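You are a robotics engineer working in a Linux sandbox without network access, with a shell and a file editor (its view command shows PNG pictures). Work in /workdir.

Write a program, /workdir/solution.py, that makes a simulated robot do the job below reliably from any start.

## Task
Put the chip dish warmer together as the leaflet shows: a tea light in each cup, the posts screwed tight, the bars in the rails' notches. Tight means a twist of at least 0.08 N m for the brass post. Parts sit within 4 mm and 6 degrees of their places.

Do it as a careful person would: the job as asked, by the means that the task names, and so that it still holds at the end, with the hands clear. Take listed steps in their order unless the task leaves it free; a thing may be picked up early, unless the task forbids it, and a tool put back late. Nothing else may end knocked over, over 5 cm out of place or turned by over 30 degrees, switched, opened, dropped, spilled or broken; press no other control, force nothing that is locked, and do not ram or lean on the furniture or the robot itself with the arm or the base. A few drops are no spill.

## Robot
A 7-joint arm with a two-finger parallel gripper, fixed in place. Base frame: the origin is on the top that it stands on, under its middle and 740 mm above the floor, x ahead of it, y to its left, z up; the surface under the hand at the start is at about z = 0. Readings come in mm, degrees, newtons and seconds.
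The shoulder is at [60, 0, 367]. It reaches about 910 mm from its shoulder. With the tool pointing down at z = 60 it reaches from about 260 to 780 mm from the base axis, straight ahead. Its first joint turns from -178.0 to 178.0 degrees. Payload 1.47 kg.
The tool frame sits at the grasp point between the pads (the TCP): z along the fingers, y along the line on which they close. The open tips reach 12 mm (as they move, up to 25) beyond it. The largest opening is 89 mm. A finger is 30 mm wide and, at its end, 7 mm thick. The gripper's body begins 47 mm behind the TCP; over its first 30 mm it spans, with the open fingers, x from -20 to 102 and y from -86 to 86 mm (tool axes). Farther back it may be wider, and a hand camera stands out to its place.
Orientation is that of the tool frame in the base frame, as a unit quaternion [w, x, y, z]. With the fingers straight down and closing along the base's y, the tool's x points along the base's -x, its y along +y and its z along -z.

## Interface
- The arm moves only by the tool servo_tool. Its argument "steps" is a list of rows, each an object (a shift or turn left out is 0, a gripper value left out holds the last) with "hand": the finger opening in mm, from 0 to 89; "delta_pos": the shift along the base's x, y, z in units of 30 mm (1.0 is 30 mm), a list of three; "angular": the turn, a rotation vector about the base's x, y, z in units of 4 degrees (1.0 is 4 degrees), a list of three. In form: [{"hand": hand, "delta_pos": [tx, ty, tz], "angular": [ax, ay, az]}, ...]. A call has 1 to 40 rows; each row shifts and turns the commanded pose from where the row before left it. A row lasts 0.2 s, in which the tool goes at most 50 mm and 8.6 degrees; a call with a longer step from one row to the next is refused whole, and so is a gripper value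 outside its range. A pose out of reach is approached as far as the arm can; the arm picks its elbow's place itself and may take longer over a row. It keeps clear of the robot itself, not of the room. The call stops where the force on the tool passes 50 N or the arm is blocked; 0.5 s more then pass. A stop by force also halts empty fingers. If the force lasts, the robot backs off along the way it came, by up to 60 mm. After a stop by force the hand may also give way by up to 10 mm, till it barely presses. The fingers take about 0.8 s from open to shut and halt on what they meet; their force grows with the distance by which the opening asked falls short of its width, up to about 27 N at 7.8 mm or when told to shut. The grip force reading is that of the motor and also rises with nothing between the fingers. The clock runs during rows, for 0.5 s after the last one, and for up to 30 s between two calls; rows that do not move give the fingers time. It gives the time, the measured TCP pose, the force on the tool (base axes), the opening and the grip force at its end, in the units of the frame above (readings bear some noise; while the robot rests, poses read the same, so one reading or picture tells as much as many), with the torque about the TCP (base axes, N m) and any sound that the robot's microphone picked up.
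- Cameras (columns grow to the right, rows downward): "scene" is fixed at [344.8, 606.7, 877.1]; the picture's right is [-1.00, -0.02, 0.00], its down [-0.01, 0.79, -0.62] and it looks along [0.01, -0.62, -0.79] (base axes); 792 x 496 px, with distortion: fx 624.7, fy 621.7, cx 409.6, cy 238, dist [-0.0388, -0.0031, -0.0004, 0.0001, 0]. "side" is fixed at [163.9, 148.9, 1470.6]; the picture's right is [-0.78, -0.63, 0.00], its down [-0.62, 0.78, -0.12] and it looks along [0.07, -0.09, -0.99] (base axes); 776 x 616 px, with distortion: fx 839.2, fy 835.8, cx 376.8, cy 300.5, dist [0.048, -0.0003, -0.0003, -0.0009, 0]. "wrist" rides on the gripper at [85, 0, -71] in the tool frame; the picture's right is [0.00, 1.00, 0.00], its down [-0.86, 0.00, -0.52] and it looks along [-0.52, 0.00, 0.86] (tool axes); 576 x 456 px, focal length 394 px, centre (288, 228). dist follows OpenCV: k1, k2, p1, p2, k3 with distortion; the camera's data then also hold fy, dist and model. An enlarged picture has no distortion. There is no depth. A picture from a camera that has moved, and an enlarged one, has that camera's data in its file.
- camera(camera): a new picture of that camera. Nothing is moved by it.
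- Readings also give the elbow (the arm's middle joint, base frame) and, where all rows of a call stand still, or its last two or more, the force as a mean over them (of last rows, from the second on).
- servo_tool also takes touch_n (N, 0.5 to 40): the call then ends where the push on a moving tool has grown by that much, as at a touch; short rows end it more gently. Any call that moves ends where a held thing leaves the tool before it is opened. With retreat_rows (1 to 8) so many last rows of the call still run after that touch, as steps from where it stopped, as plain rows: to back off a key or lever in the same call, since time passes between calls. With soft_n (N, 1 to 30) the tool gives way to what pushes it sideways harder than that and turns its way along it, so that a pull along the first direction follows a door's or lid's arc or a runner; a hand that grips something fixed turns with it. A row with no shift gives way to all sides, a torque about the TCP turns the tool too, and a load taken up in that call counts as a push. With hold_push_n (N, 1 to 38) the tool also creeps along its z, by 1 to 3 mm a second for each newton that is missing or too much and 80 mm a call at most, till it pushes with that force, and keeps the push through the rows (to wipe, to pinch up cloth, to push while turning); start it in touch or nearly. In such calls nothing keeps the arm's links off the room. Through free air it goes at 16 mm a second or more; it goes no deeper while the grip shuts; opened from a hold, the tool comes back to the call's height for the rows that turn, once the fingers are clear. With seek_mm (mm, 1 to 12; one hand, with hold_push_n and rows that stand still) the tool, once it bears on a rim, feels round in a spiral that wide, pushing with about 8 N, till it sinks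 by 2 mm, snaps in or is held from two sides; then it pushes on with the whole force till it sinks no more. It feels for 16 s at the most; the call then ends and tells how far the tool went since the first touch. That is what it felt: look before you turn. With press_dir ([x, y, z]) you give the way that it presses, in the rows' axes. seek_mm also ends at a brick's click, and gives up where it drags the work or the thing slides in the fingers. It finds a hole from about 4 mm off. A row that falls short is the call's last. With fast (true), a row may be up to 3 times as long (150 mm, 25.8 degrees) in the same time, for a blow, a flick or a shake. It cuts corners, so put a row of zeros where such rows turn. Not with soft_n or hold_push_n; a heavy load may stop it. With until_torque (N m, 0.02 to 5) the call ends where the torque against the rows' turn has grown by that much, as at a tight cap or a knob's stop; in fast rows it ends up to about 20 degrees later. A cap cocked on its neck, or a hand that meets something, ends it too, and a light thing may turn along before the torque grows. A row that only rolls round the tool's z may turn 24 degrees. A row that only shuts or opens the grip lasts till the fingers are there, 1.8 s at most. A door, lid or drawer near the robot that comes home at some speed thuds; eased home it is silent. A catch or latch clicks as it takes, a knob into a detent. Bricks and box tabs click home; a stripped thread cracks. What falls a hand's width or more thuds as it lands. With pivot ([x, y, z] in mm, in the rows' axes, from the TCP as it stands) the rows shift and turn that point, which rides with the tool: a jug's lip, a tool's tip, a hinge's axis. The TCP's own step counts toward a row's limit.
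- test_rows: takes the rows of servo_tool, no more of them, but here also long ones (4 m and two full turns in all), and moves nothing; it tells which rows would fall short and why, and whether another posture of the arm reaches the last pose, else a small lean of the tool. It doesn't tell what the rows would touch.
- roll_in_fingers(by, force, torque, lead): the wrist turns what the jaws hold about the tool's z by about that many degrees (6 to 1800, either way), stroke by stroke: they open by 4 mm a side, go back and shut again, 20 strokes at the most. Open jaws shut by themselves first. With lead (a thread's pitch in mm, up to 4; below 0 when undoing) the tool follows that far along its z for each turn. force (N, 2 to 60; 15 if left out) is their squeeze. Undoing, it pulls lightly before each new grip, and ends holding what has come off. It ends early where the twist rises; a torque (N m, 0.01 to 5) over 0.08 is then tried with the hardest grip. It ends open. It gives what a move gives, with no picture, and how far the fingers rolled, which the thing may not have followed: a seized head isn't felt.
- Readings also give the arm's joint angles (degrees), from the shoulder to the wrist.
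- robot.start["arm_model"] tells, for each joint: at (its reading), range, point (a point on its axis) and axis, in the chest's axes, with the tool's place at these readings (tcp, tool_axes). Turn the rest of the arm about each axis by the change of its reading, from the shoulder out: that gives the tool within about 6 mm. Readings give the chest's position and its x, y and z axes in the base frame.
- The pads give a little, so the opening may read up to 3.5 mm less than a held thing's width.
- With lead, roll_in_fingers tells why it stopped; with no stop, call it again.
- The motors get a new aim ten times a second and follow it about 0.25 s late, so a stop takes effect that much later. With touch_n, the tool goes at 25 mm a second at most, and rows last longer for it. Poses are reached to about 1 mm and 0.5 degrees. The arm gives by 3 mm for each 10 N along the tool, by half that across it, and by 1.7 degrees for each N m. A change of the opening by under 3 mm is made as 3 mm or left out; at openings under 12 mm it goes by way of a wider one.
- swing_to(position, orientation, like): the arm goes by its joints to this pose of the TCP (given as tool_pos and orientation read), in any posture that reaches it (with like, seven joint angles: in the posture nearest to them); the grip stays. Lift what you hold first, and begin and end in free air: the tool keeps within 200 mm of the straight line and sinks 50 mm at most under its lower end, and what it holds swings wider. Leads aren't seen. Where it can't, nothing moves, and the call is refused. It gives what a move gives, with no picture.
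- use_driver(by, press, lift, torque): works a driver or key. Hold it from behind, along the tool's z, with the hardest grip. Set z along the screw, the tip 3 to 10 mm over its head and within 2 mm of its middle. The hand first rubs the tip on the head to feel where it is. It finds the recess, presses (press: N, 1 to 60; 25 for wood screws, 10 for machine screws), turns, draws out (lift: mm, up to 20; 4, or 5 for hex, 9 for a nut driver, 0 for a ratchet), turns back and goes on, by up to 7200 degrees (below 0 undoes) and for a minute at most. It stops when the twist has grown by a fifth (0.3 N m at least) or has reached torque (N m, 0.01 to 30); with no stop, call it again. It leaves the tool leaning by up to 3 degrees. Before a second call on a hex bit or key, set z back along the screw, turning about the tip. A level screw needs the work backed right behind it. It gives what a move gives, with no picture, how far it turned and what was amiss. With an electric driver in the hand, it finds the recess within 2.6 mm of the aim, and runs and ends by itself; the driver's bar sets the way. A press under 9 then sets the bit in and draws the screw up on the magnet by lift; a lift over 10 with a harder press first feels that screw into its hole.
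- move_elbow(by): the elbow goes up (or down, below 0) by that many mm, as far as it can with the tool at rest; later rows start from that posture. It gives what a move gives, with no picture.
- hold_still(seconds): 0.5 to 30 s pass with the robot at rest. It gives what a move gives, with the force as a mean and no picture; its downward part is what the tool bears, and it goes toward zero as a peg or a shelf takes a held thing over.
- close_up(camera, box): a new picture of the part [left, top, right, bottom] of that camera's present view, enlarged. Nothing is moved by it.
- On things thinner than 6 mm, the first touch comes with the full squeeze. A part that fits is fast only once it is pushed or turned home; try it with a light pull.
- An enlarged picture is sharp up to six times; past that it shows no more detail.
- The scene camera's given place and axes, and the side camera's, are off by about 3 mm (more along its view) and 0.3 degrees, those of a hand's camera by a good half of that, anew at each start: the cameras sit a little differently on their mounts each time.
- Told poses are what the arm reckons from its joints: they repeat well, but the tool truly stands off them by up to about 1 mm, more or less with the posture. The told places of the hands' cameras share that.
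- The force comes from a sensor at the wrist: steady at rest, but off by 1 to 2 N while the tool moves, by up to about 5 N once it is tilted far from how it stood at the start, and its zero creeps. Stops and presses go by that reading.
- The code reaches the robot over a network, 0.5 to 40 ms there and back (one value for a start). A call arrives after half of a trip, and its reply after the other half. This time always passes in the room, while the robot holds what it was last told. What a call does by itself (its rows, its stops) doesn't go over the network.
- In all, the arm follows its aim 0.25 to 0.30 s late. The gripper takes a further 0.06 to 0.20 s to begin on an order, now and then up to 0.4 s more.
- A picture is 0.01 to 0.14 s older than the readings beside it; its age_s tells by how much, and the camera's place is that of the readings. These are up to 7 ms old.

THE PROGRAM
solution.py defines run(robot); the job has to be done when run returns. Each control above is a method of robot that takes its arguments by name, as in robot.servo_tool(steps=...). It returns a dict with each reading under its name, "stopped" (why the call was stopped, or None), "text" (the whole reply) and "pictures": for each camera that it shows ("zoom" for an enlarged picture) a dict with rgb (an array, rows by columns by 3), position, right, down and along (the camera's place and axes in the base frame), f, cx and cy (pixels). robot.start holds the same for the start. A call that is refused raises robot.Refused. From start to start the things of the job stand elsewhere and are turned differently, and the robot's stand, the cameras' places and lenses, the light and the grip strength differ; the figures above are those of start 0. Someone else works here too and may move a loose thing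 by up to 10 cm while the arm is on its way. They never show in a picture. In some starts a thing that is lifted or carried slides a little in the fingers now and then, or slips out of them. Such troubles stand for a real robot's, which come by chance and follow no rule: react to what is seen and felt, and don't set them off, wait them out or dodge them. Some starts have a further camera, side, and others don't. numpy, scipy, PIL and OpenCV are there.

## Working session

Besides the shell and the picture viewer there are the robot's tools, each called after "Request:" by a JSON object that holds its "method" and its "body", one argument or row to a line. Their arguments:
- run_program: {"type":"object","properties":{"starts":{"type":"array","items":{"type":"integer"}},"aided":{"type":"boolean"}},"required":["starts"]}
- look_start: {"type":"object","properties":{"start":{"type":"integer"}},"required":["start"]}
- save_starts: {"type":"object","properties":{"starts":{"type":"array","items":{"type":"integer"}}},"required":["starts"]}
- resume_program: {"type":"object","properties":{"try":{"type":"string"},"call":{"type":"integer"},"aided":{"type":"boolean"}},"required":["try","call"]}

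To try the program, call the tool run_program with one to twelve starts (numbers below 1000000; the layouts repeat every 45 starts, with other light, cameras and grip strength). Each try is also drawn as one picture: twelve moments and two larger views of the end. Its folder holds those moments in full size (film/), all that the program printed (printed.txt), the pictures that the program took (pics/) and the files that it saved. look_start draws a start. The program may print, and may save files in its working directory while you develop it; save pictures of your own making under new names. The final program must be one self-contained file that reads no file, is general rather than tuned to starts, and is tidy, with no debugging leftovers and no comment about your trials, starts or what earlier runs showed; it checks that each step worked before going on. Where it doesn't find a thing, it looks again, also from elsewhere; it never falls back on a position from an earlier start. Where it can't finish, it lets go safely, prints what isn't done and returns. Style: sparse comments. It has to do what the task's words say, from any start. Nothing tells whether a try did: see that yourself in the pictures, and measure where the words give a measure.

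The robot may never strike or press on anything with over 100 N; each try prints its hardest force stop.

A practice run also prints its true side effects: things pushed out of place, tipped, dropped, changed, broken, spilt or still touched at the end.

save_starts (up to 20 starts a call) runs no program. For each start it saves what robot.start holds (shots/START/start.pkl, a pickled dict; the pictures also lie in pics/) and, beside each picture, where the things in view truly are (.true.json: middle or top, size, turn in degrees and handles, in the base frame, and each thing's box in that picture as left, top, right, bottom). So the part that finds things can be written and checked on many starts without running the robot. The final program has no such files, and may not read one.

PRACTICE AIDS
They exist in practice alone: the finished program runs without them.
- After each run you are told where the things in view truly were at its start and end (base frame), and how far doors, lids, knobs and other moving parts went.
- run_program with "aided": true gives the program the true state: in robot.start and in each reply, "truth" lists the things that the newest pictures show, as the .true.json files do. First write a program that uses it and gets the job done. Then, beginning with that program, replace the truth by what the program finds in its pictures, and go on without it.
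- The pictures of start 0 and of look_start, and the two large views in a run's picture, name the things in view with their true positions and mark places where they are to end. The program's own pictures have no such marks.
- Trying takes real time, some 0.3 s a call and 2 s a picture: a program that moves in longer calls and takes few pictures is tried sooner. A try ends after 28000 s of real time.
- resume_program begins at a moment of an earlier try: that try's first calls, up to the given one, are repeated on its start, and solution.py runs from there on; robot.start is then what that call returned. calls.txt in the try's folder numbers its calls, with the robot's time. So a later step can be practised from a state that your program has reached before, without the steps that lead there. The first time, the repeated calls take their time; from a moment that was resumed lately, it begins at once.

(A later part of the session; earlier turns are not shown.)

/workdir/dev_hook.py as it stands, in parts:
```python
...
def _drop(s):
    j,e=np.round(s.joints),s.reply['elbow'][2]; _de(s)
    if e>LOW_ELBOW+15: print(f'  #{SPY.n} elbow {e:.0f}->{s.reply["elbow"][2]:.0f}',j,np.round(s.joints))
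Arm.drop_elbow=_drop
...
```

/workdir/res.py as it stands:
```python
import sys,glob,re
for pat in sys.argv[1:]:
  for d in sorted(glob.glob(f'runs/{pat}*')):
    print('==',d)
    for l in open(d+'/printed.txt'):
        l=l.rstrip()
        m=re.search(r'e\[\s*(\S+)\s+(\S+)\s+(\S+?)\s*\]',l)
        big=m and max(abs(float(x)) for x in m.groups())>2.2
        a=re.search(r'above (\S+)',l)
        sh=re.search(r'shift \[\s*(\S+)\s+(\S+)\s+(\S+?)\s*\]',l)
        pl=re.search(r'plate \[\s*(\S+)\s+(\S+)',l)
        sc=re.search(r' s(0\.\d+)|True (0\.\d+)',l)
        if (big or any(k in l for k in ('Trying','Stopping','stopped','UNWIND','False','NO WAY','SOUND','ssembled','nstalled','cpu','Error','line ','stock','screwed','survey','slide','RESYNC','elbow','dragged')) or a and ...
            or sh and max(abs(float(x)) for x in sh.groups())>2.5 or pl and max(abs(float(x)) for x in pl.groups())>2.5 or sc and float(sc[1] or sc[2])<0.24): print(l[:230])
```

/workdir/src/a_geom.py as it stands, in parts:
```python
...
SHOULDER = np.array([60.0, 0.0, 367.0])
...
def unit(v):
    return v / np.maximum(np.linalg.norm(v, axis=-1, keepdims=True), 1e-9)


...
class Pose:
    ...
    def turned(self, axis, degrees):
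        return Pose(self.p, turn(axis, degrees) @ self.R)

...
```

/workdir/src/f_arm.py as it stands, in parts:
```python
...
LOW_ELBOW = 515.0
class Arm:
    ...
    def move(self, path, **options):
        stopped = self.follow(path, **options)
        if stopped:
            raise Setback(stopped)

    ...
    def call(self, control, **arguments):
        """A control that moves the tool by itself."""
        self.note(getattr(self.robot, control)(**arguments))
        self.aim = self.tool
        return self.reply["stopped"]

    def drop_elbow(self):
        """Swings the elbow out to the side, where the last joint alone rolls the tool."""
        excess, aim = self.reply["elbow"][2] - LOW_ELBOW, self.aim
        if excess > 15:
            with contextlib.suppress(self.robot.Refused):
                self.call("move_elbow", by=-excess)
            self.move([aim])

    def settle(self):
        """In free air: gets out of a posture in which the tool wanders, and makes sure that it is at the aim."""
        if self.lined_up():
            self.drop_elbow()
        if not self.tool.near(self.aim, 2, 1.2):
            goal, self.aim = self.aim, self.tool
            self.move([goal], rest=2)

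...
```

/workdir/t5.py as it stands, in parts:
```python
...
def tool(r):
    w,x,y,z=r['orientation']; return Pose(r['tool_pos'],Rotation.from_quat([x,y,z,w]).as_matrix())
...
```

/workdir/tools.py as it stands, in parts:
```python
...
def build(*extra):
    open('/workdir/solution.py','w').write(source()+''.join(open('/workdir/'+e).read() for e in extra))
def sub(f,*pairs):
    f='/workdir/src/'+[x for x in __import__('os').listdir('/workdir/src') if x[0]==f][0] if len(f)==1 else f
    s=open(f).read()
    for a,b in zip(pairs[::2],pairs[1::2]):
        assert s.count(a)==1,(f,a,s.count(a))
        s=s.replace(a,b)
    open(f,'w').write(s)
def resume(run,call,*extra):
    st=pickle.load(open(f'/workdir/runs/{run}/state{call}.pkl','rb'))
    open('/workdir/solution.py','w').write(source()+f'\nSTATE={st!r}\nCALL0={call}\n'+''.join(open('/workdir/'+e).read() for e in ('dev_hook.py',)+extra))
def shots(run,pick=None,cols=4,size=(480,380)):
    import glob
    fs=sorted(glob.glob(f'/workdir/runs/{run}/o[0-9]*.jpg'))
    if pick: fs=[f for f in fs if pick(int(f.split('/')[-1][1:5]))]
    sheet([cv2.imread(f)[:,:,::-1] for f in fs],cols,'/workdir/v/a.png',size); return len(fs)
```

Request:
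{"method": "resume_program", "body": {
  "try": "035_start46",
  "call": 15,
  "aided": true
}}

```text
start 46: the program ran to its end; ended at 46 s after 10 calls; force stops 0; side effects: none; picture: runs/036_start46/film.png
truly, at the start (base frame, mm): candle cup middle [603.0, 59.0, 17.0], turned 80.0 degrees; tea light middle [516.0, 156.0, 18.0], turned -169.0 degrees; candle cup middle [509.0, -37.0, 17.0], turned 135.0 degrees; tea light middle [554.0, -3.0, 20.0], turned 46.0 degrees; candle cup middle [414.0, -112.0, 17.0], turned 71.0 degrees; tea light middle [481.0, 81.0, 20.0], turned 119.0 degrees; notched rail middle [132.0, -415.0, 18.0], turned -135.0 degrees; notched rail middle [87.0, -370.0, 18.0], turned -135.0 degrees; grid bar middle [64.0, -226.0, 18.0], turned -135.0 degrees; grid bar middle [24.0, -266.0, 18.0], turned -135.0 degrees; grid bar middle [-15.0, -305.0, 18.0], turned -135.0 degrees; grid bar middle [-55.0, -345.0, 18.0], turned -135.0 degrees; brass post middle [389.0, 279.0, 11.0], turned 156.0 degrees; brass post middle [316.0, 89.0, 21.0], turned 75.0 degrees; brass post middle [309.0, 195.0, 11.0], turned -23.0 degrees; brass post middle [271.0, 154.0, 11.0], turned -98.0 degrees
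truly, at the end (base frame, mm): candle cup middle [603.0, 59.0, 17.0], turned 80.0 degrees; tea light middle [516.0, 156.0, 18.0], turned -169.0 degrees; candle cup middle [509.0, -37.0, 17.0], turned 135.0 degrees; tea light middle [554.0, -3.0, 20.0], turned 46.0 degrees; candle cup middle [414.0, -112.0, 17.0], turned 71.0 degrees; tea light middle [481.0, 81.0, 20.0], turned 119.0 degrees; notched rail middle [132.0, -415.0, 18.0], turned -135.0 degrees; notched rail middle [87.0, -370.0, 18.0], turned -135.0 degrees; grid bar middle [64.0, -226.0, 18.0], turned -135.0 degrees; grid bar middle [24.0, -266.0, 18.0], turned -135.0 degrees; grid bar middle [-15.0, -305.0, 18.0], turned -135.0 degrees; grid bar middle [-55.0, -345.0, 18.0], turned -135.0 degrees; brass post middle [389.0, 279.0, 11.0], turned 156.0 degrees; brass post middle [316.0, 89.0, 21.0], turned 75.0 degrees; brass post middle [309.0, 195.0, 11.0], turned -23.0 degrees; brass post middle [271.0, 154.0, 11.0], turned -98.0 degrees
start 25.4 [-80.  -0.  18. 168.   1.  12.  51.] [85.0, -44.9, 660.1] [ 190.2 -241.5   94.9] chest axes: [[1.0, 0.0, 0.0], [0.0, 1.0, 0.0], [0.0, 0.0, 1.0]]
1 26.3 [-80.  -0.  18. 168.   1.  12.  51.] [84.9, -44.1, 660.0] [ 190.  -241.8   95.1] chest axes: [[1.0, 0.0, 0.0], [0.0, 1.0, 0.0], [0.0, 0.0, 1.0]]
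2 27.1 [-80.  -0.  18. 168.   1.  12.  51.] [84.9, -44.1, 660.0] [ 190.  -241.8   95.1] chest axes: [[1.0, 0.0, 0.0], [0.0, 1.0, 0.0], [0.0, 0.0, 1.0]]
tilt 27.9 [-80.   2.  18. 162.  -2.  24.  53.] [87.2, -59.1, 658.0] [ 189.7 -241.3   94.6] chest axes: [[1.0, 0.0, 0.0], [0.0, 1.0, 0.0], [0.0, 0.0, 1.0]]
3 30.3 [-158.   58.   82.  155.  -74.   63.  103.] [-153.0, -144.0, 517.0] [ 190.5 -242.3   95.6] chest axes: [[1.0, 0.0, 0.0], [0.0, 1.0, 0.0], [0.0, 0.0, 1.0]]
back 31.1 [-164.   56.   83.  160.  -83.   57.  106.] [-162.9, -120.0, 524.0] [ 189.7 -241.    94.6] chest axes: [[1.0, 0.0, 0.0], [0.0, 1.0, 0.0], [0.0, 0.0, 1.0]]
(-20, 230) 33.7 [-141.   59.   90.  168.  -83.   60.   63.] [-103.0, -198.0, 517.1] [ 269.7 -111.   106.3] chest axes: [[1.0, 0.0, 0.0], [0.0, 1.0, 0.0], [0.0, 0.0, 1.0]]
(20, 400) 36.3 [-62.  64.  82. 137. -77.  66.  50.] [231.1, -212.2, 488.0] [436.3 137.1 120.1] chest axes: [[1.0, 0.0001, 0.0], [-0.0001, 1.0, 0.0], [0.0, 0.0, 1.0]]
(-40, 230) 40.4 [-67. -15.  37. 176.  29.  18. -19.] [76.0, 44.0, 661.0] [ 236.2 -147.7  110.2] chest axes: [[1.0, 0.0, 0.0], [0.0, 1.0, 0.0], [0.0, 0.0, 1.0]]
(-100, 350) 43.2 [-115.    9.   14.  153.   -6.   18.    4.] [31.0, -91.7, 649.0] [  -1.  -345.2  100.4] chest axes: [[1.0, 0.0, 0.0], [0.0, 1.0, 0.0], [0.0, 0.0, 1.0]]
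(-40, 230) 46.0 [-68. -15.  38. 176.  31.  18. -20.] [76.1, 45.9, 661.1] [ 236.1 -148.2  110.3] chest axes: [[1.0, 0.0, 0.0], [0.0, 1.0, 0.0], [0.0, 0.0, 1.0]]
```

```bash
cd /workdir && python3 - <<'EOF'
from tools import *
s=open('src/f_arm.py').read()
a=s.index('    def drop_elbow(self):'); b=s.index('    def settle(self')
s=s[:a]+'''    def drop_elbow(self):
        """Swings the elbow out to the side, where the last joint alone rolls the tool.
        If it is stuck right over the shoulder, a tilt of the hand frees it."""
        aim = self.aim
        for tilt in (0, 8):
            excess = self.reply["elbow"][2] - LOW_ELBOW
            if excess < 30:
                return
            if tilt:
                self.move([aim.turned(unit(np.cross(Z, aim.p - SHOULDER)), tilt)])
            with contextlib.suppress(self.robot.Refused):
                self.call("move_elbow", by=-excess)
            self.move([aim])

'''+s[b:]
open('src/f_arm.py','w').write(s)
sub('dev_hook.py','e>LOW_ELBOW+15','e>LOW_ELBOW+30')
build('dev_hook.py')
EOF
```

```text
(no output)
```

Request:
{"method": "run_program", "body": {
  "starts": [91,68],
  "aided": true
}}

```text
start 91: the program ran to its end; ended at 748 s after 369 calls; force stops 0; side effects: none; picture: runs/037_start91/film.png
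truly, at the start (base frame, mm): candle cup middle [603.0, 59.0, 17.0], turned 80.0 degrees; tea light middle [516.0, 156.0, 18.0], turned -169.0 degrees; candle cup middle [509.0, -37.0, 17.0], turned 135.0 degrees; tea light middle [554.0, -4.0, 20.0], turned 46.0 degrees; candle cup middle [414.0, -112.0, 17.0], turned 71.0 degrees; tea light middle [481.0, 81.0, 20.0], turned 119.0 degrees; notched rail middle [132.0, -415.0, 18.0], turned -135.0 degrees; notched rail middle [87.0, -370.0, 18.0], turned -135.0 degrees; grid bar middle [64.0, -226.0, 18.0], turned -135.0 degrees; grid bar middle [24.0, -266.0, 18.0], turned -135.0 degrees; grid bar middle [-16.0, -305.0, 18.0], turned -135.0 degrees; grid bar middle [-55.0, -345.0, 18.0], turned -135.0 degrees; brass post middle [389.0, 279.0, 11.0], turned 156.0 degrees; brass post middle [316.0, 89.0, 21.0], turned 75.0 degrees; brass post middle [309.0, 195.0, 11.0], turned -23.0 degrees; brass post middle [271.0, 154.0, 11.0], turned -98.0 degrees
truly, at the end (base frame, mm): candle cup middle [261.0, -140.0, 31.0], turned -1.0 degrees; tea light middle [294.0, -90.0, 38.0], turned 138.0 degrees; candle cup middle [294.0, -90.0, 31.0], turned 160.0 degrees; tea light middle [226.0, -190.0, 38.0], turned -4.0 degrees; candle cup middle [226.0, -191.0, 31.0], turned 35.0 degrees; tea light middle [261.0, -140.0, 38.0], turned 38.0 degrees; notched rail middle [214.0, -111.0, 82.0], turned -124.0 degrees; notched rail middle [306.0, -174.0, 82.0], turned -124.0 degrees; grid bar middle [302.0, -80.0, 90.0], turned -125.0 degrees; grid bar middle [246.0, -162.0, 90.0], turned -124.0 degrees; grid bar middle [274.0, -121.0, 90.0], turned -125.0 degrees; grid bar middle [219.0, -206.0, 90.0], turned -124.0 degrees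; brass post middle [368.0, -83.0, 57.0], turned 137.0 degrees; brass post middle [246.0, -262.0, 57.0], turned -176.0 degrees; brass post middle [275.0, -20.0, 57.0], turned 36.0 degrees; brass post middle [153.0, -198.0, 57.0], turned 123.0 degrees
1.5
  #318 load bar shift [ 0.2  0.1 -0. ] [0. 0. 0.] e[-0.4  0.1 -0.4] tilt 0/0 w 9.9 s0.30 f1.00
  #318 plate [-0.5  0.1 -0. ] -0.03 s0.46 f0.98
  #322 above 0.6 F [ 0.1  0.3 -1.4] J [ 26. -47. -87. 167. -76.  49.  43.]
  #324 seated bar True 0.27 [-1.4  0.4  0. ] [ 1.   0.2 -0. ] e[ 0.1 -0.3 -0.3] tilt 0/0
-- #324 t=678 insert
  #326 refit bar e[-0.6 -0.3 -0.4] tilt 0/0 s0.57 f0.94
  #328 picked bar at [ -16. -305.   18.] lean -0 twist 59 w 9.9 Fz -1.5
  #330 load bar shift [ 0.1  0.  -0. ] [0. 0. 0.] e[-0.6  0.4 -1.1] tilt 0/0 w 9.9 s0.27 f1.00
  #330 plate [-0.3 -0.4  0. ] 0.01 s0.47 f0.98
  #335 above 0.9 F [ 0.2 -0.1 -1.1] J [ 33. -28. -80. 169. -62.  31.  47.]
  #337 seated bar True 0.23 [-0.8 -0.2 -0.1] [ 0.3  0.3 -0.6] e[ 0.5 -0.5 -0.3] tilt 0/0
-- #337 t=697 insert
  #339 refit bar e[-0.1  0.4 -0.2] tilt 0/0 s0.57 f0.95
  #341 picked bar at [ -55. -345.   18.] lean -0 twist 64 w 9.9 Fz -1.6
  #343 load bar shift [ 0.4 -0.2  0. ] [-0.  -0.  -0.1] e[-0.5  0.4 -0.1] tilt 0/0 w 9.9 s0.32 f1.00
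  #343 plate [0.2 0.  0. ] 0.0 s0.46 f0.98
  #348 above 7.4 F [ 0.  -0.1 -1.4] J [ 15. -37. -84. 166. -66.  40.  26.]
  #349 servo_tool stopped: stopped in row 3: it sank and bears again, or is held from two sides; the commanded pose is now the measured o [0.2, 0.0, -1.4]
  #351 seated bar True 0.35 [-2.6  1.9 -0.1] [ 0.7  2.8 -0. ] e[-1.   3.1 -0.3] tilt 0/0
-- #351 t=724 insert
  #354 elbow 602->525 [-17. -36. -97. 169. -82.  35.   9.] [-20. -56. -97. 169. -90.  56.  11.]
  #355 refit bar e[-0.3 -0.  -0.2] tilt 0/0 s0.56 f0.95
  #357 picked bar at [  64. -226.   18.] lean -0 twist 44 w 9.9 Fz -1.4
  #359 load bar shift [0.3 0.1 0. ] [ 0. -0.  0.] e[ 0.3 -0.2  0.2] tilt 0/0 w 9.9 s0.28 f1.00
  #359 plate [-0.1 -0.4  0. ] -0.03 s0.51 f0.98
  #364 above 0.7 F [ 0.  -0.2 -1.3] J [ 45. -22. -78. 168. -52.  27.  52.]
  #366 seated bar True 0.35 [-0.7  0.6  1. ] [ 0.1 -0.4 -0.3] e[ 1.   0.6 -0.2] tilt 0/0
-- #366 t=745 insert
  #368 plate [-0.   0.8 -0.1] 0.06 s0.43 f0.96
  #368 seated bar True 0.33 [ 0.1  0.9 -0.2] [ 0.3 -0.6 -0.3] e[ 0.   0.8 -0.4] tilt 0/0
  #368 seated bar True 0.48 [ 0.   0.3 -0.6] [-1.7 -0.7 -0.2] e[ 0.2  1.1 -0.4] tilt 0/0
  #368 seated bar True 0.28 [0.  1.1 0.2] [-0.1 -0.4  0. ] e[-0.2  0.5 -0.4] tilt 0/0
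  #368 seated bar True 0.41 [-1.   2.1 -0.1] [0.6 0.5 0.2] e[-1.4  3.2 -0.4] tilt 0/0
All assembled.
{'camera': [75.0, 0.0, 85.0], 'servo_tool': [285.0, 728.0, 1078.0], 'move_elbow': [7.0, 12.0, 15.0], 'swing_to': [2.0, 7.0, 9.0]} cpu 54

start 68: the program ran to its end; ended at 438 s after 272 calls; force stops 0; side effects: none; picture: runs/037_start68/film.png
truly, at the start (base frame, mm): candle cup middle [311.0, 500.0, 17.0], turned 174.0 degrees; tea light middle [237.0, 525.0, 18.0], turned 100.0 degrees; candle cup middle [369.0, 398.0, 17.0], turned -102.0 degrees; tea light middle [415.0, 492.0, 20.0], turned 22.0 degrees; candle cup middle [279.0, 290.0, 17.0], turned -77.0 degrees; tea light middle [222.0, 354.0, 20.0], turned 85.0 degrees; notched rail middle [410.0, -106.0, 18.0], turned 91.0 degrees; notched rail middle [323.0, -150.0, 18.0], turned -90.0 degrees; grid bar middle [205.0, -65.0, 18.0], turned -90.0 degrees; grid bar middle [205.0, -121.0, 18.0], turned -90.0 degrees; grid bar middle [205.0, -177.0, 18.0], turned -90.0 degrees; grid bar middle [205.0, -233.0, 18.0], turned -90.0 degrees; brass post middle [180.0, 511.0, 21.0], turned -104.0 degrees; brass post middle [146.0, 365.0, 21.0], turned 68.0 degrees; brass post middle [127.0, 405.0, 21.0], turned -113.0 degrees; brass post middle [86.0, 345.0, 11.0], turned 102.0 degrees
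truly, at the end (base frame, mm): candle cup middle [306.0, 74.0, 31.0], turned 131.0 degrees; tea light middle [268.0, 188.0, 38.0], turned 133.0 degrees; candle cup middle [288.0, 130.0, 31.0], turned -85.0 degrees; tea light middle [288.0, 129.0, 38.0], turned 26.0 degrees; candle cup middle [269.0, 188.0, 31.0], turned -104.0 degrees; tea light middle [306.0, 74.0, 38.0], turned 44.0 degrees; notched rail middle [410.0, -106.0, 18.0], turned 91.0 degrees; notched rail middle [323.0, -150.0, 18.0], turned -90.0 degrees; grid bar middle [205.0, -65.0, 18.0], turned -90.0 degrees; grid bar middle [205.0, -121.0, 18.0], turned -90.0 degrees; grid bar middle [205.0, -177.0, 18.0], turned -90.0 degrees; grid bar middle [205.0, -233.0, 18.0], turned -90.0 degrees; brass post middle [179.0, 508.0, 21.0], turned -100.0 degrees; brass post middle [144.0, 363.0, 21.0], turned -138.0 degrees; brass post middle [128.0, 402.0, 21.0], turned -79.0 degrees; brass post middle [86.0, 345.0, 11.0], turned 102.0 degrees
.6  -0.2] tilt 90/90 s0.41 f0.84
  #213 UNWIND [  -2.   74.   86.  138.   95.  -56. -175.]
Trying again: out of reach, approached as far as the arm can.
  #219 plate [ 0.4 -0.3 -0. ] -0.07 s0.40 f0.98
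  stock [('rai', 410, -107, 18), ('rai', 323, -150, 17), ('bar', 205, -178, 18), ('bar', 205, -233, 18), ('bar', 205, -121, 18), ('bar', 205, -66, 18), ('pos', 180, 511, 21), ('pos', 144, 363, 21), ('pos', 87, 345, 11), ('pos', 128, 403, 21)]
-- #219 t=347 recover
  #221 UNWIND [  58.   67.   59.   93.  118.  -95. -175.]
  #223 refit post e[  9.9 -10.7  -0.1] tilt 90/90 s0.39 f0.85
  #225 UNWIND [  -2.   83.   88.  137.   92.  -64. -175.]
Trying again: out of reach, approached as far as the arm can.
  #230 UNWIND [ 71. -25.  -0. 141.  -0.  64.   0.]
  #232 refit post e[ 0.  -0.2 -0.3] tilt 90/90 s0.54 f0.95
  #235 UNWIND [ 78. -25.   2. 141.   1.  64.  -1.]
  #237 refit post e[  9.6 -10.6  -0.1] tilt 90/90 s0.39 f0.84
  #239 refit post e[ 0.3 -0.3 -0.3] tilt 90/90 s0.53 f0.94
  #241 refit post e[ 10.  -10.9  -0.1] tilt 90/90 s0.39 f0.85
Trying again: the post can't be made out.
  #245 elbow 664->523 [ 80. -13.   1. 161.   2.  12.  -2.] [155. -60. -78. 153. -83.  56.  55.]
  #248 plate [-0.3 -0.3 -0. ] -0.01 s0.40 f0.98
  stock [('rai', 410, -107, 18), ('rai', 323, -150, 17), ('bar', 205, -178, 18), ('bar', 205, -233, 18), ('bar', 205, -121, 18), ('bar', 205, -66, 18), ('pos', 128, 402, 21), ('pos', 180, 508, 21), ('pos', 87, 345, 11), ('pos', 144, 363, 21)]
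-- #248 t=402 recover
  #250 refit post e[  9.6 -10.6  -0.2] tilt 90/90 s0.39 f0.85
  #252 refit post e[ 0.2  0.2 -0.3] tilt 90/90 s0.54 f0.94
  #254 refit post e[  9.2 -10.3  -0.1] tilt 90/90 s0.40 f0.85
  #256 refit post e[ 0.2  0.  -0.2] tilt 90/90 s0.55 f0.94
Trying again: the post can't be made out.
  #263 elbow 625->630 [ 24. -34.  57. 164.  60.  28. -42.] [ 26. -32.  55. 164.  58.  27. -40.]
  #270 elbow 623->582 [ -4. -37.  43. 168.  41.  37. -27.] [-19. -48.  58. 166.  57.  49. -39.]
  #271 plate [-0.   0.2 -0.1] 0.08 s0.40 f0.98
  stock [('rai', 410, -107, 18), ('rai', 323, -150, 17), ('bar', 205, -178, 18), ('bar', 205, -233, 18), ('bar', 205, -121, 18), ('bar', 205, -66, 18), ('pos', 180, 508, 21), ('pos', 144, 363, 21), ('pos', 87, 346, 11), ('pos', 128, 403, 21)]
-- #271 t=436 recover
Stopping: too many setbacks.
Not installed: 4 x post, 2 x rail, 4 x bar
{'camera': [68.0, 0.0, 69.0], 'servo_tool': [180.0, 401.0, 431.0], 'move_elbow': [21.0, 27.0, 30.0], 'swing_to': [3.0, 10.0, 11.0]} cpu 52
```

```bash
cd /workdir && python3 res.py 037_start91 | cut -c1-170; sed -n '/seated tea/,$p' runs/037_start68/printed.txt | grep -v stock | cut -c1-190 | tail -75
```

```text
== runs/037_start91
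  #4 elbow 639->518 [ 25. -34.   7. 166.   7.  32.  -4.] [ 91. -64. -60. 160. -66.  64.  46.]
  stock 16
-- #13 t=20 survey
  #19 dragged ((-108.0, -56.0, 0), array([ 247.07705795, -261.01139135,   23.9990324 ]))
  #21 plate [  8.1 -27.   -0. ] 13.86 s0.41 f0.98
  #27 dragged ((108.0, -56.0, 0), array([371.15697347, -84.20592063,  24.00835791]))
  #29 plate [ 4.1 -7.7 -0.1] -3.23 s0.41 f0.98
-- #29 t=72 slide_plate
  #90 UNWIND [ 21. -25.   0. 141.  -0.  64.   0.]
  #97 elbow 663->524 [ -5.  -5. -19. 173.  -9.  12.  15.] [ 51. -57. -93. 165. -84.  58.  64.]
  #110 UNWIND [ 30. -25.   0. 141.   0.  64.   0.]
  #118 elbow 638->515 [ 27.  14.   2. 143.  -1.  22.  -0.] [-49.  57.  76. 136. -74.  58.  48.]
  #127 elbow 561->519 [-109.   47.   83.  153.  -72.   51.   55.] [-110.   58.   85.  153.  -78.   60.   58.]
  #147 screwed True -180:0.00 240:0.01 -239:0.01 240:0.02 -240:-0.01 240:0.00 -240:0.01 240:0.00 -240:0.00 240:-0.03!J-10 6:0.10 6:0.12 6:0.20 52:0.00 [-106.   62.   77. 
  #168 elbow 660->515 [-20. -18.  24. 179.  22.  18. -14.] [ 53. -60. -86. 173. -82.  61.  50.]
  #188 screwed True -175:0.00 240:0.02 -239:0.00 240:0.01 -240:0.00 240:0.02 -240:0.00 240:0.01 -240:0.01 240:-0.08!J-11 6:0.13 6:0.12 6:0.27 48:-0.01 [  61.  -62. -100. 
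Trying again: the post is not where it was.
  stock [('rai', 132, -415, 18), ('rai', 87, -369, 18), ('bar', -15, -305, 18), ('bar', 64, -226, 18), ('bar', 24, -266, 18), ('bar', -55, -345, 18), ('pos', 271, 154, 11
  #231 screwed True -171:0.00 240:-0.02 -240:0.00 240:0.00 -240:0.00 240:0.01 -240:-0.01 240:0.00 -240:0.00 240:-0.06!J-12 6:0.14 6:0.10 6:0.05 6:0.21 39:0.00 [  33.  -67
  #275 screwed True -175:0.00 240:0.02 -240:-0.01 240:0.02 -240:0.00 240:0.02 -240:0.00 240:0.01 -240:0.00 240:-0.10!J-10 6:0.13 6:0.13 6:0.30 48:0.00 [  2. -56. -99. 170
  #295 SOUND ['heard: thud']
  #295 servo_tool stopped: stopped in row 5: the held thing left the tool; the commanded pose is now the measured one [0.0, -0.1, 0.5]
Trying again: stopped in row 5: the held thing left the tool; the commanded pose is now the measured one.
  stock [('bar', -15, -305, 18), ('bar', 64, -226, 18), ('bar', 24, -266, 18), ('bar', -55, -345, 18), ('rai', 161, -377, 18)]
  #337 seated bar True 0.23 [-0.8 -0.2 -0.1] [ 0.3  0.3 -0.6] e[ 0.5 -0.5 -0.3] tilt 0/0
  #348 above 7.4 F [ 0.  -0.1 -1.4] J [ 15. -37. -84. 166. -66.  40.  26.]
  #349 servo_tool stopped: stopped in row 3: it sank and bears again, or is held from two sides; the commanded pose is now the measured o [0.2, 0.0, -1.4]
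  #351 seated bar True 0.35 [-2.6  1.9 -0.1] [ 0.7  2.8 -0. ] e[-1.   3.1 -0.3] tilt 0/0
  #354 elbow 602->525 [-17. -36. -97. 169. -82.  35.   9.] [-20. -56. -97. 169. -90.  56.  11.]
  #368 seated bar True 0.41 [-1.   2.1 -0.1] [0.6 0.5 0.2] e[-1.4  3.2 -0.4] tilt 0/0
All assembled.
{'camera': [75.0, 0.0, 85.0], 'servo_tool': [285.0, 728.0, 1078.0], 'move_elbow': [7.0, 12.0, 15.0], 'swing_to': [2.0, 7.0, 9.0]} cpu 54
  #123 seated tea light True 0.79 [0.3 1.2 1.3] [0.3 0.3 0.1] e[ 1.4  0.1 -1. ] tilt 0/0
-- #123 t=198 insert
  #125 refit tea light e[0.7 0.9 1.3] tilt 1/0 s0.78 f1.00
  #128 picked tea light at [416. 493.  21.] lean -1 twist 6 w 38.0 Fz -0.4
  #129 RESYNC [-0.3 -2.1 -0.5] [0.4 0.  0. ] [132.  31. -85. 164.  70.  33. -82.]
  #134 elbow 617->556 [132.  31. -85. 164.  70.  33. -82.] [135.  49. -85. 163.  80.  50. -86.]
  #135 load tea light shift [0.5 0.  0.6] [-0.1  2.1  0. ] e[0.2 0.8 0.9] tilt 2/1 w 38.0 s0.34 f0.49
  #135 plate [-0.9  0.5  0. ] 0.11 s0.50 f0.99
  #138 above -0.5 F [0.1 0.3 0.7] J [125.  50. -72. 160.  86.  47. -89.]
  #140 seated tea light True 0.74 [-0.4 -0.1  1.8] [ 0.6 -0.3 -0.1] e[ 0.2  1.1 -0.9] tilt 0/0
-- #140 t=222 insert
  #142 refit tea light e[-0.7  0.4 -0.7] tilt 27/33 s0.67 f0.99
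  #144 picked tea light at [236. 526.  17.] lean -5 twist -7 w 38.0 Fz -0.3
  #146 load tea light shift [ 0.9 -0.  -1.5] [-0.2 -3.  -0.1] e[-0.9  1.   1.3] tilt 3/5 w 38.0 s0.53 f0.63
  #146 plate [0.9 0.1 0. ] -0.09 s0.56 f0.98
  #149 above 0.7 F [ 0.4  0.3 -0.2] J [ 117.   37.  -74.  162.  104.   54. -146.]
  #151 seated tea light True 0.85 [1.1 0.7 2.2] [-0.1  0.7  0.1] e[ 1.  -0.1 -0.9] tilt 0/0
-- #151 t=241 insert
  #153 refit post e[  9.6 -10.6  -0.2] tilt 90/90 s0.39 f0.84
  #155 refit post e[ 0.2 -0.  -0.2] tilt 90/90 s0.54 f0.94
  #157 refit post e[  9.9 -10.7  -0.2] tilt 90/90 s0.39 f0.84
  #159 refit post e[ 0.2 -0.2 -0.2] tilt 90/90 s0.55 f0.94
Trying again: the post can't be made out.
  #166 elbow 653->506 [ 48. -24.  30. 167.  34.  18. -23.] [136. -65. -73. 161. -83.  59.  55.]
  #169 plate [-0.2 -0.4 -0.2] -0.04 s0.42 f0.98
-- #169 t=269 recover
  #171 refit post e[  9.9 -10.6  -0.2] tilt 90/90 s0.40 f0.84
  #173 refit post e[ 0.1 -0.  -0.2] tilt 90/90 s0.54 f0.94
  #175 refit post e[  9.5 -10.4  -0.1] tilt 90/90 s0.39 f0.84
  #177 refit post e[ 0.1 -0.  -0.3] tilt 90/90 s0.54 f0.94
Trying again: the post can't be made out.
  #184 elbow 631->628 [ 26. -32.  55. 164.  59.  26. -40.] [ 25. -33.  56. 164.  59.  27. -40.]
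  #191 elbow 622->580 [ -5. -38.  44. 168.  42.  38. -28.] [-20. -49.  59. 166.  58.  49. -40.]
  #192 plate [ 0.  0. -0.] 0.02 s0.39 f0.98
-- #192 t=302 recover
  #194 refit post e[  9.3 -10.4  -0.1] tilt 90/90 s0.40 f0.84
  #196 refit post e[ 0.2 -0.1 -0.3] tilt 90/90 s0.55 f0.95
  #198 refit post e[ 10.1 -10.8  -0.1] tilt 90/90 s0.40 f0.86
  #200 refit post e[ 0.1 -0.2 -0.3] tilt 90/90 s0.54 f0.95
Trying again: the post can't be made out.
  #204 elbow 647->516 [ -19.   20.  107.  144.  128.  -32. -122.] [ -4.  62. 104. 150.  95. -69. -98.]
  #207 plate [-0.4  0.8  0. ] 0.04 s0.37 f0.98
-- #207 t=329 recover
  #209 UNWIND [  58.   67.   59.   93.  118.  -95. -175.]
  #211 refit post e[  9.8 -10.6  -0.2] tilt 90/90 s0.41 f0.84
  #213 UNWIND [  -2.   74.   86.  138.   95.  -56. -175.]
Trying again: out of reach, approached as far as the arm can.
  #219 plate [ 0.4 -0.3 -0. ] -0.07 s0.40 f0.98
-- #219 t=347 recover
  #221 UNWIND [  58.   67.   59.   93.  118.  -95. -175.]
  #223 refit post e[  9.9 -10.7  -0.1] tilt 90/90 s0.39 f0.85
  #225 UNWIND [  -2.   83.   88.  137.   92.  -64. -175.]
Trying again: out of reach, approached as far as the arm can.
  #230 UNWIND [ 71. -25.  -0. 141.  -0.  64.   0.]
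  #232 refit post e[ 0.  -0.2 -0.3] tilt 90/90 s0.54 f0.95
  #235 UNWIND [ 78. -25.   2. 141.   1.  64.  -1.]
  #237 refit post e[  9.6 -10.6  -0.1] tilt 90/90 s0.39 f0.84
  #239 refit post e[ 0.3 -0.3 -0.3] tilt 90/90 s0.53 f0.94
  #241 refit post e[ 10.  -10.9  -0.1] tilt 90/90 s0.39 f0.85
Trying again: the post can't be made out.
  #245 elbow 664->523 [ 80. -13.   1. 161.   2.  12.  -2.] [155. -60. -78. 153. -83.  56.  55.]
  #248 plate [-0.3 -0.3 -0. ] -0.01 s0.40 f0.98
-- #248 t=402 recover
  #250 refit post e[  9.6 -10.6  -0.2] tilt 90/90 s0.39 f0.85
  #252 refit post e[ 0.2  0.2 -0.3] tilt 90/90 s0.54 f0.94
  #254 refit post e[  9.2 -10.3  -0.1] tilt 90/90 s0.40 f0.85
  #256 refit post e[ 0.2  0.  -0.2] tilt 90/90 s0.55 f0.94
Trying again: the post can't be made out.
  #263 elbow 625->630 [ 24. -34.  57. 164.  60.  28. -42.] [ 26. -32.  55. 164.  58.  27. -40.]
  #270 elbow 623->582 [ -4. -37.  43. 168.  41.  37. -27.] [-19. -48.  58. 166.  57.  49. -39.]
  #271 plate [-0.   0.2 -0.1] 0.08 s0.40 f0.98
-- #271 t=436 recover
Stopping: too many setbacks.
Not installed: 4 x post, 2 x rail, 4 x bar
{'camera': [68.0, 0.0, 69.0], 'servo_tool': [180.0, 401.0, 431.0], 'move_elbow': [21.0, 27.0, 30.0], 'swing_to': [3.0, 10.0, 11.0]} cpu 52
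```

```bash
cd /workdir && python3 -c "
from tools import *
print(shots('037_start68',lambda n: 150<n<242))"
```

```text
27
```

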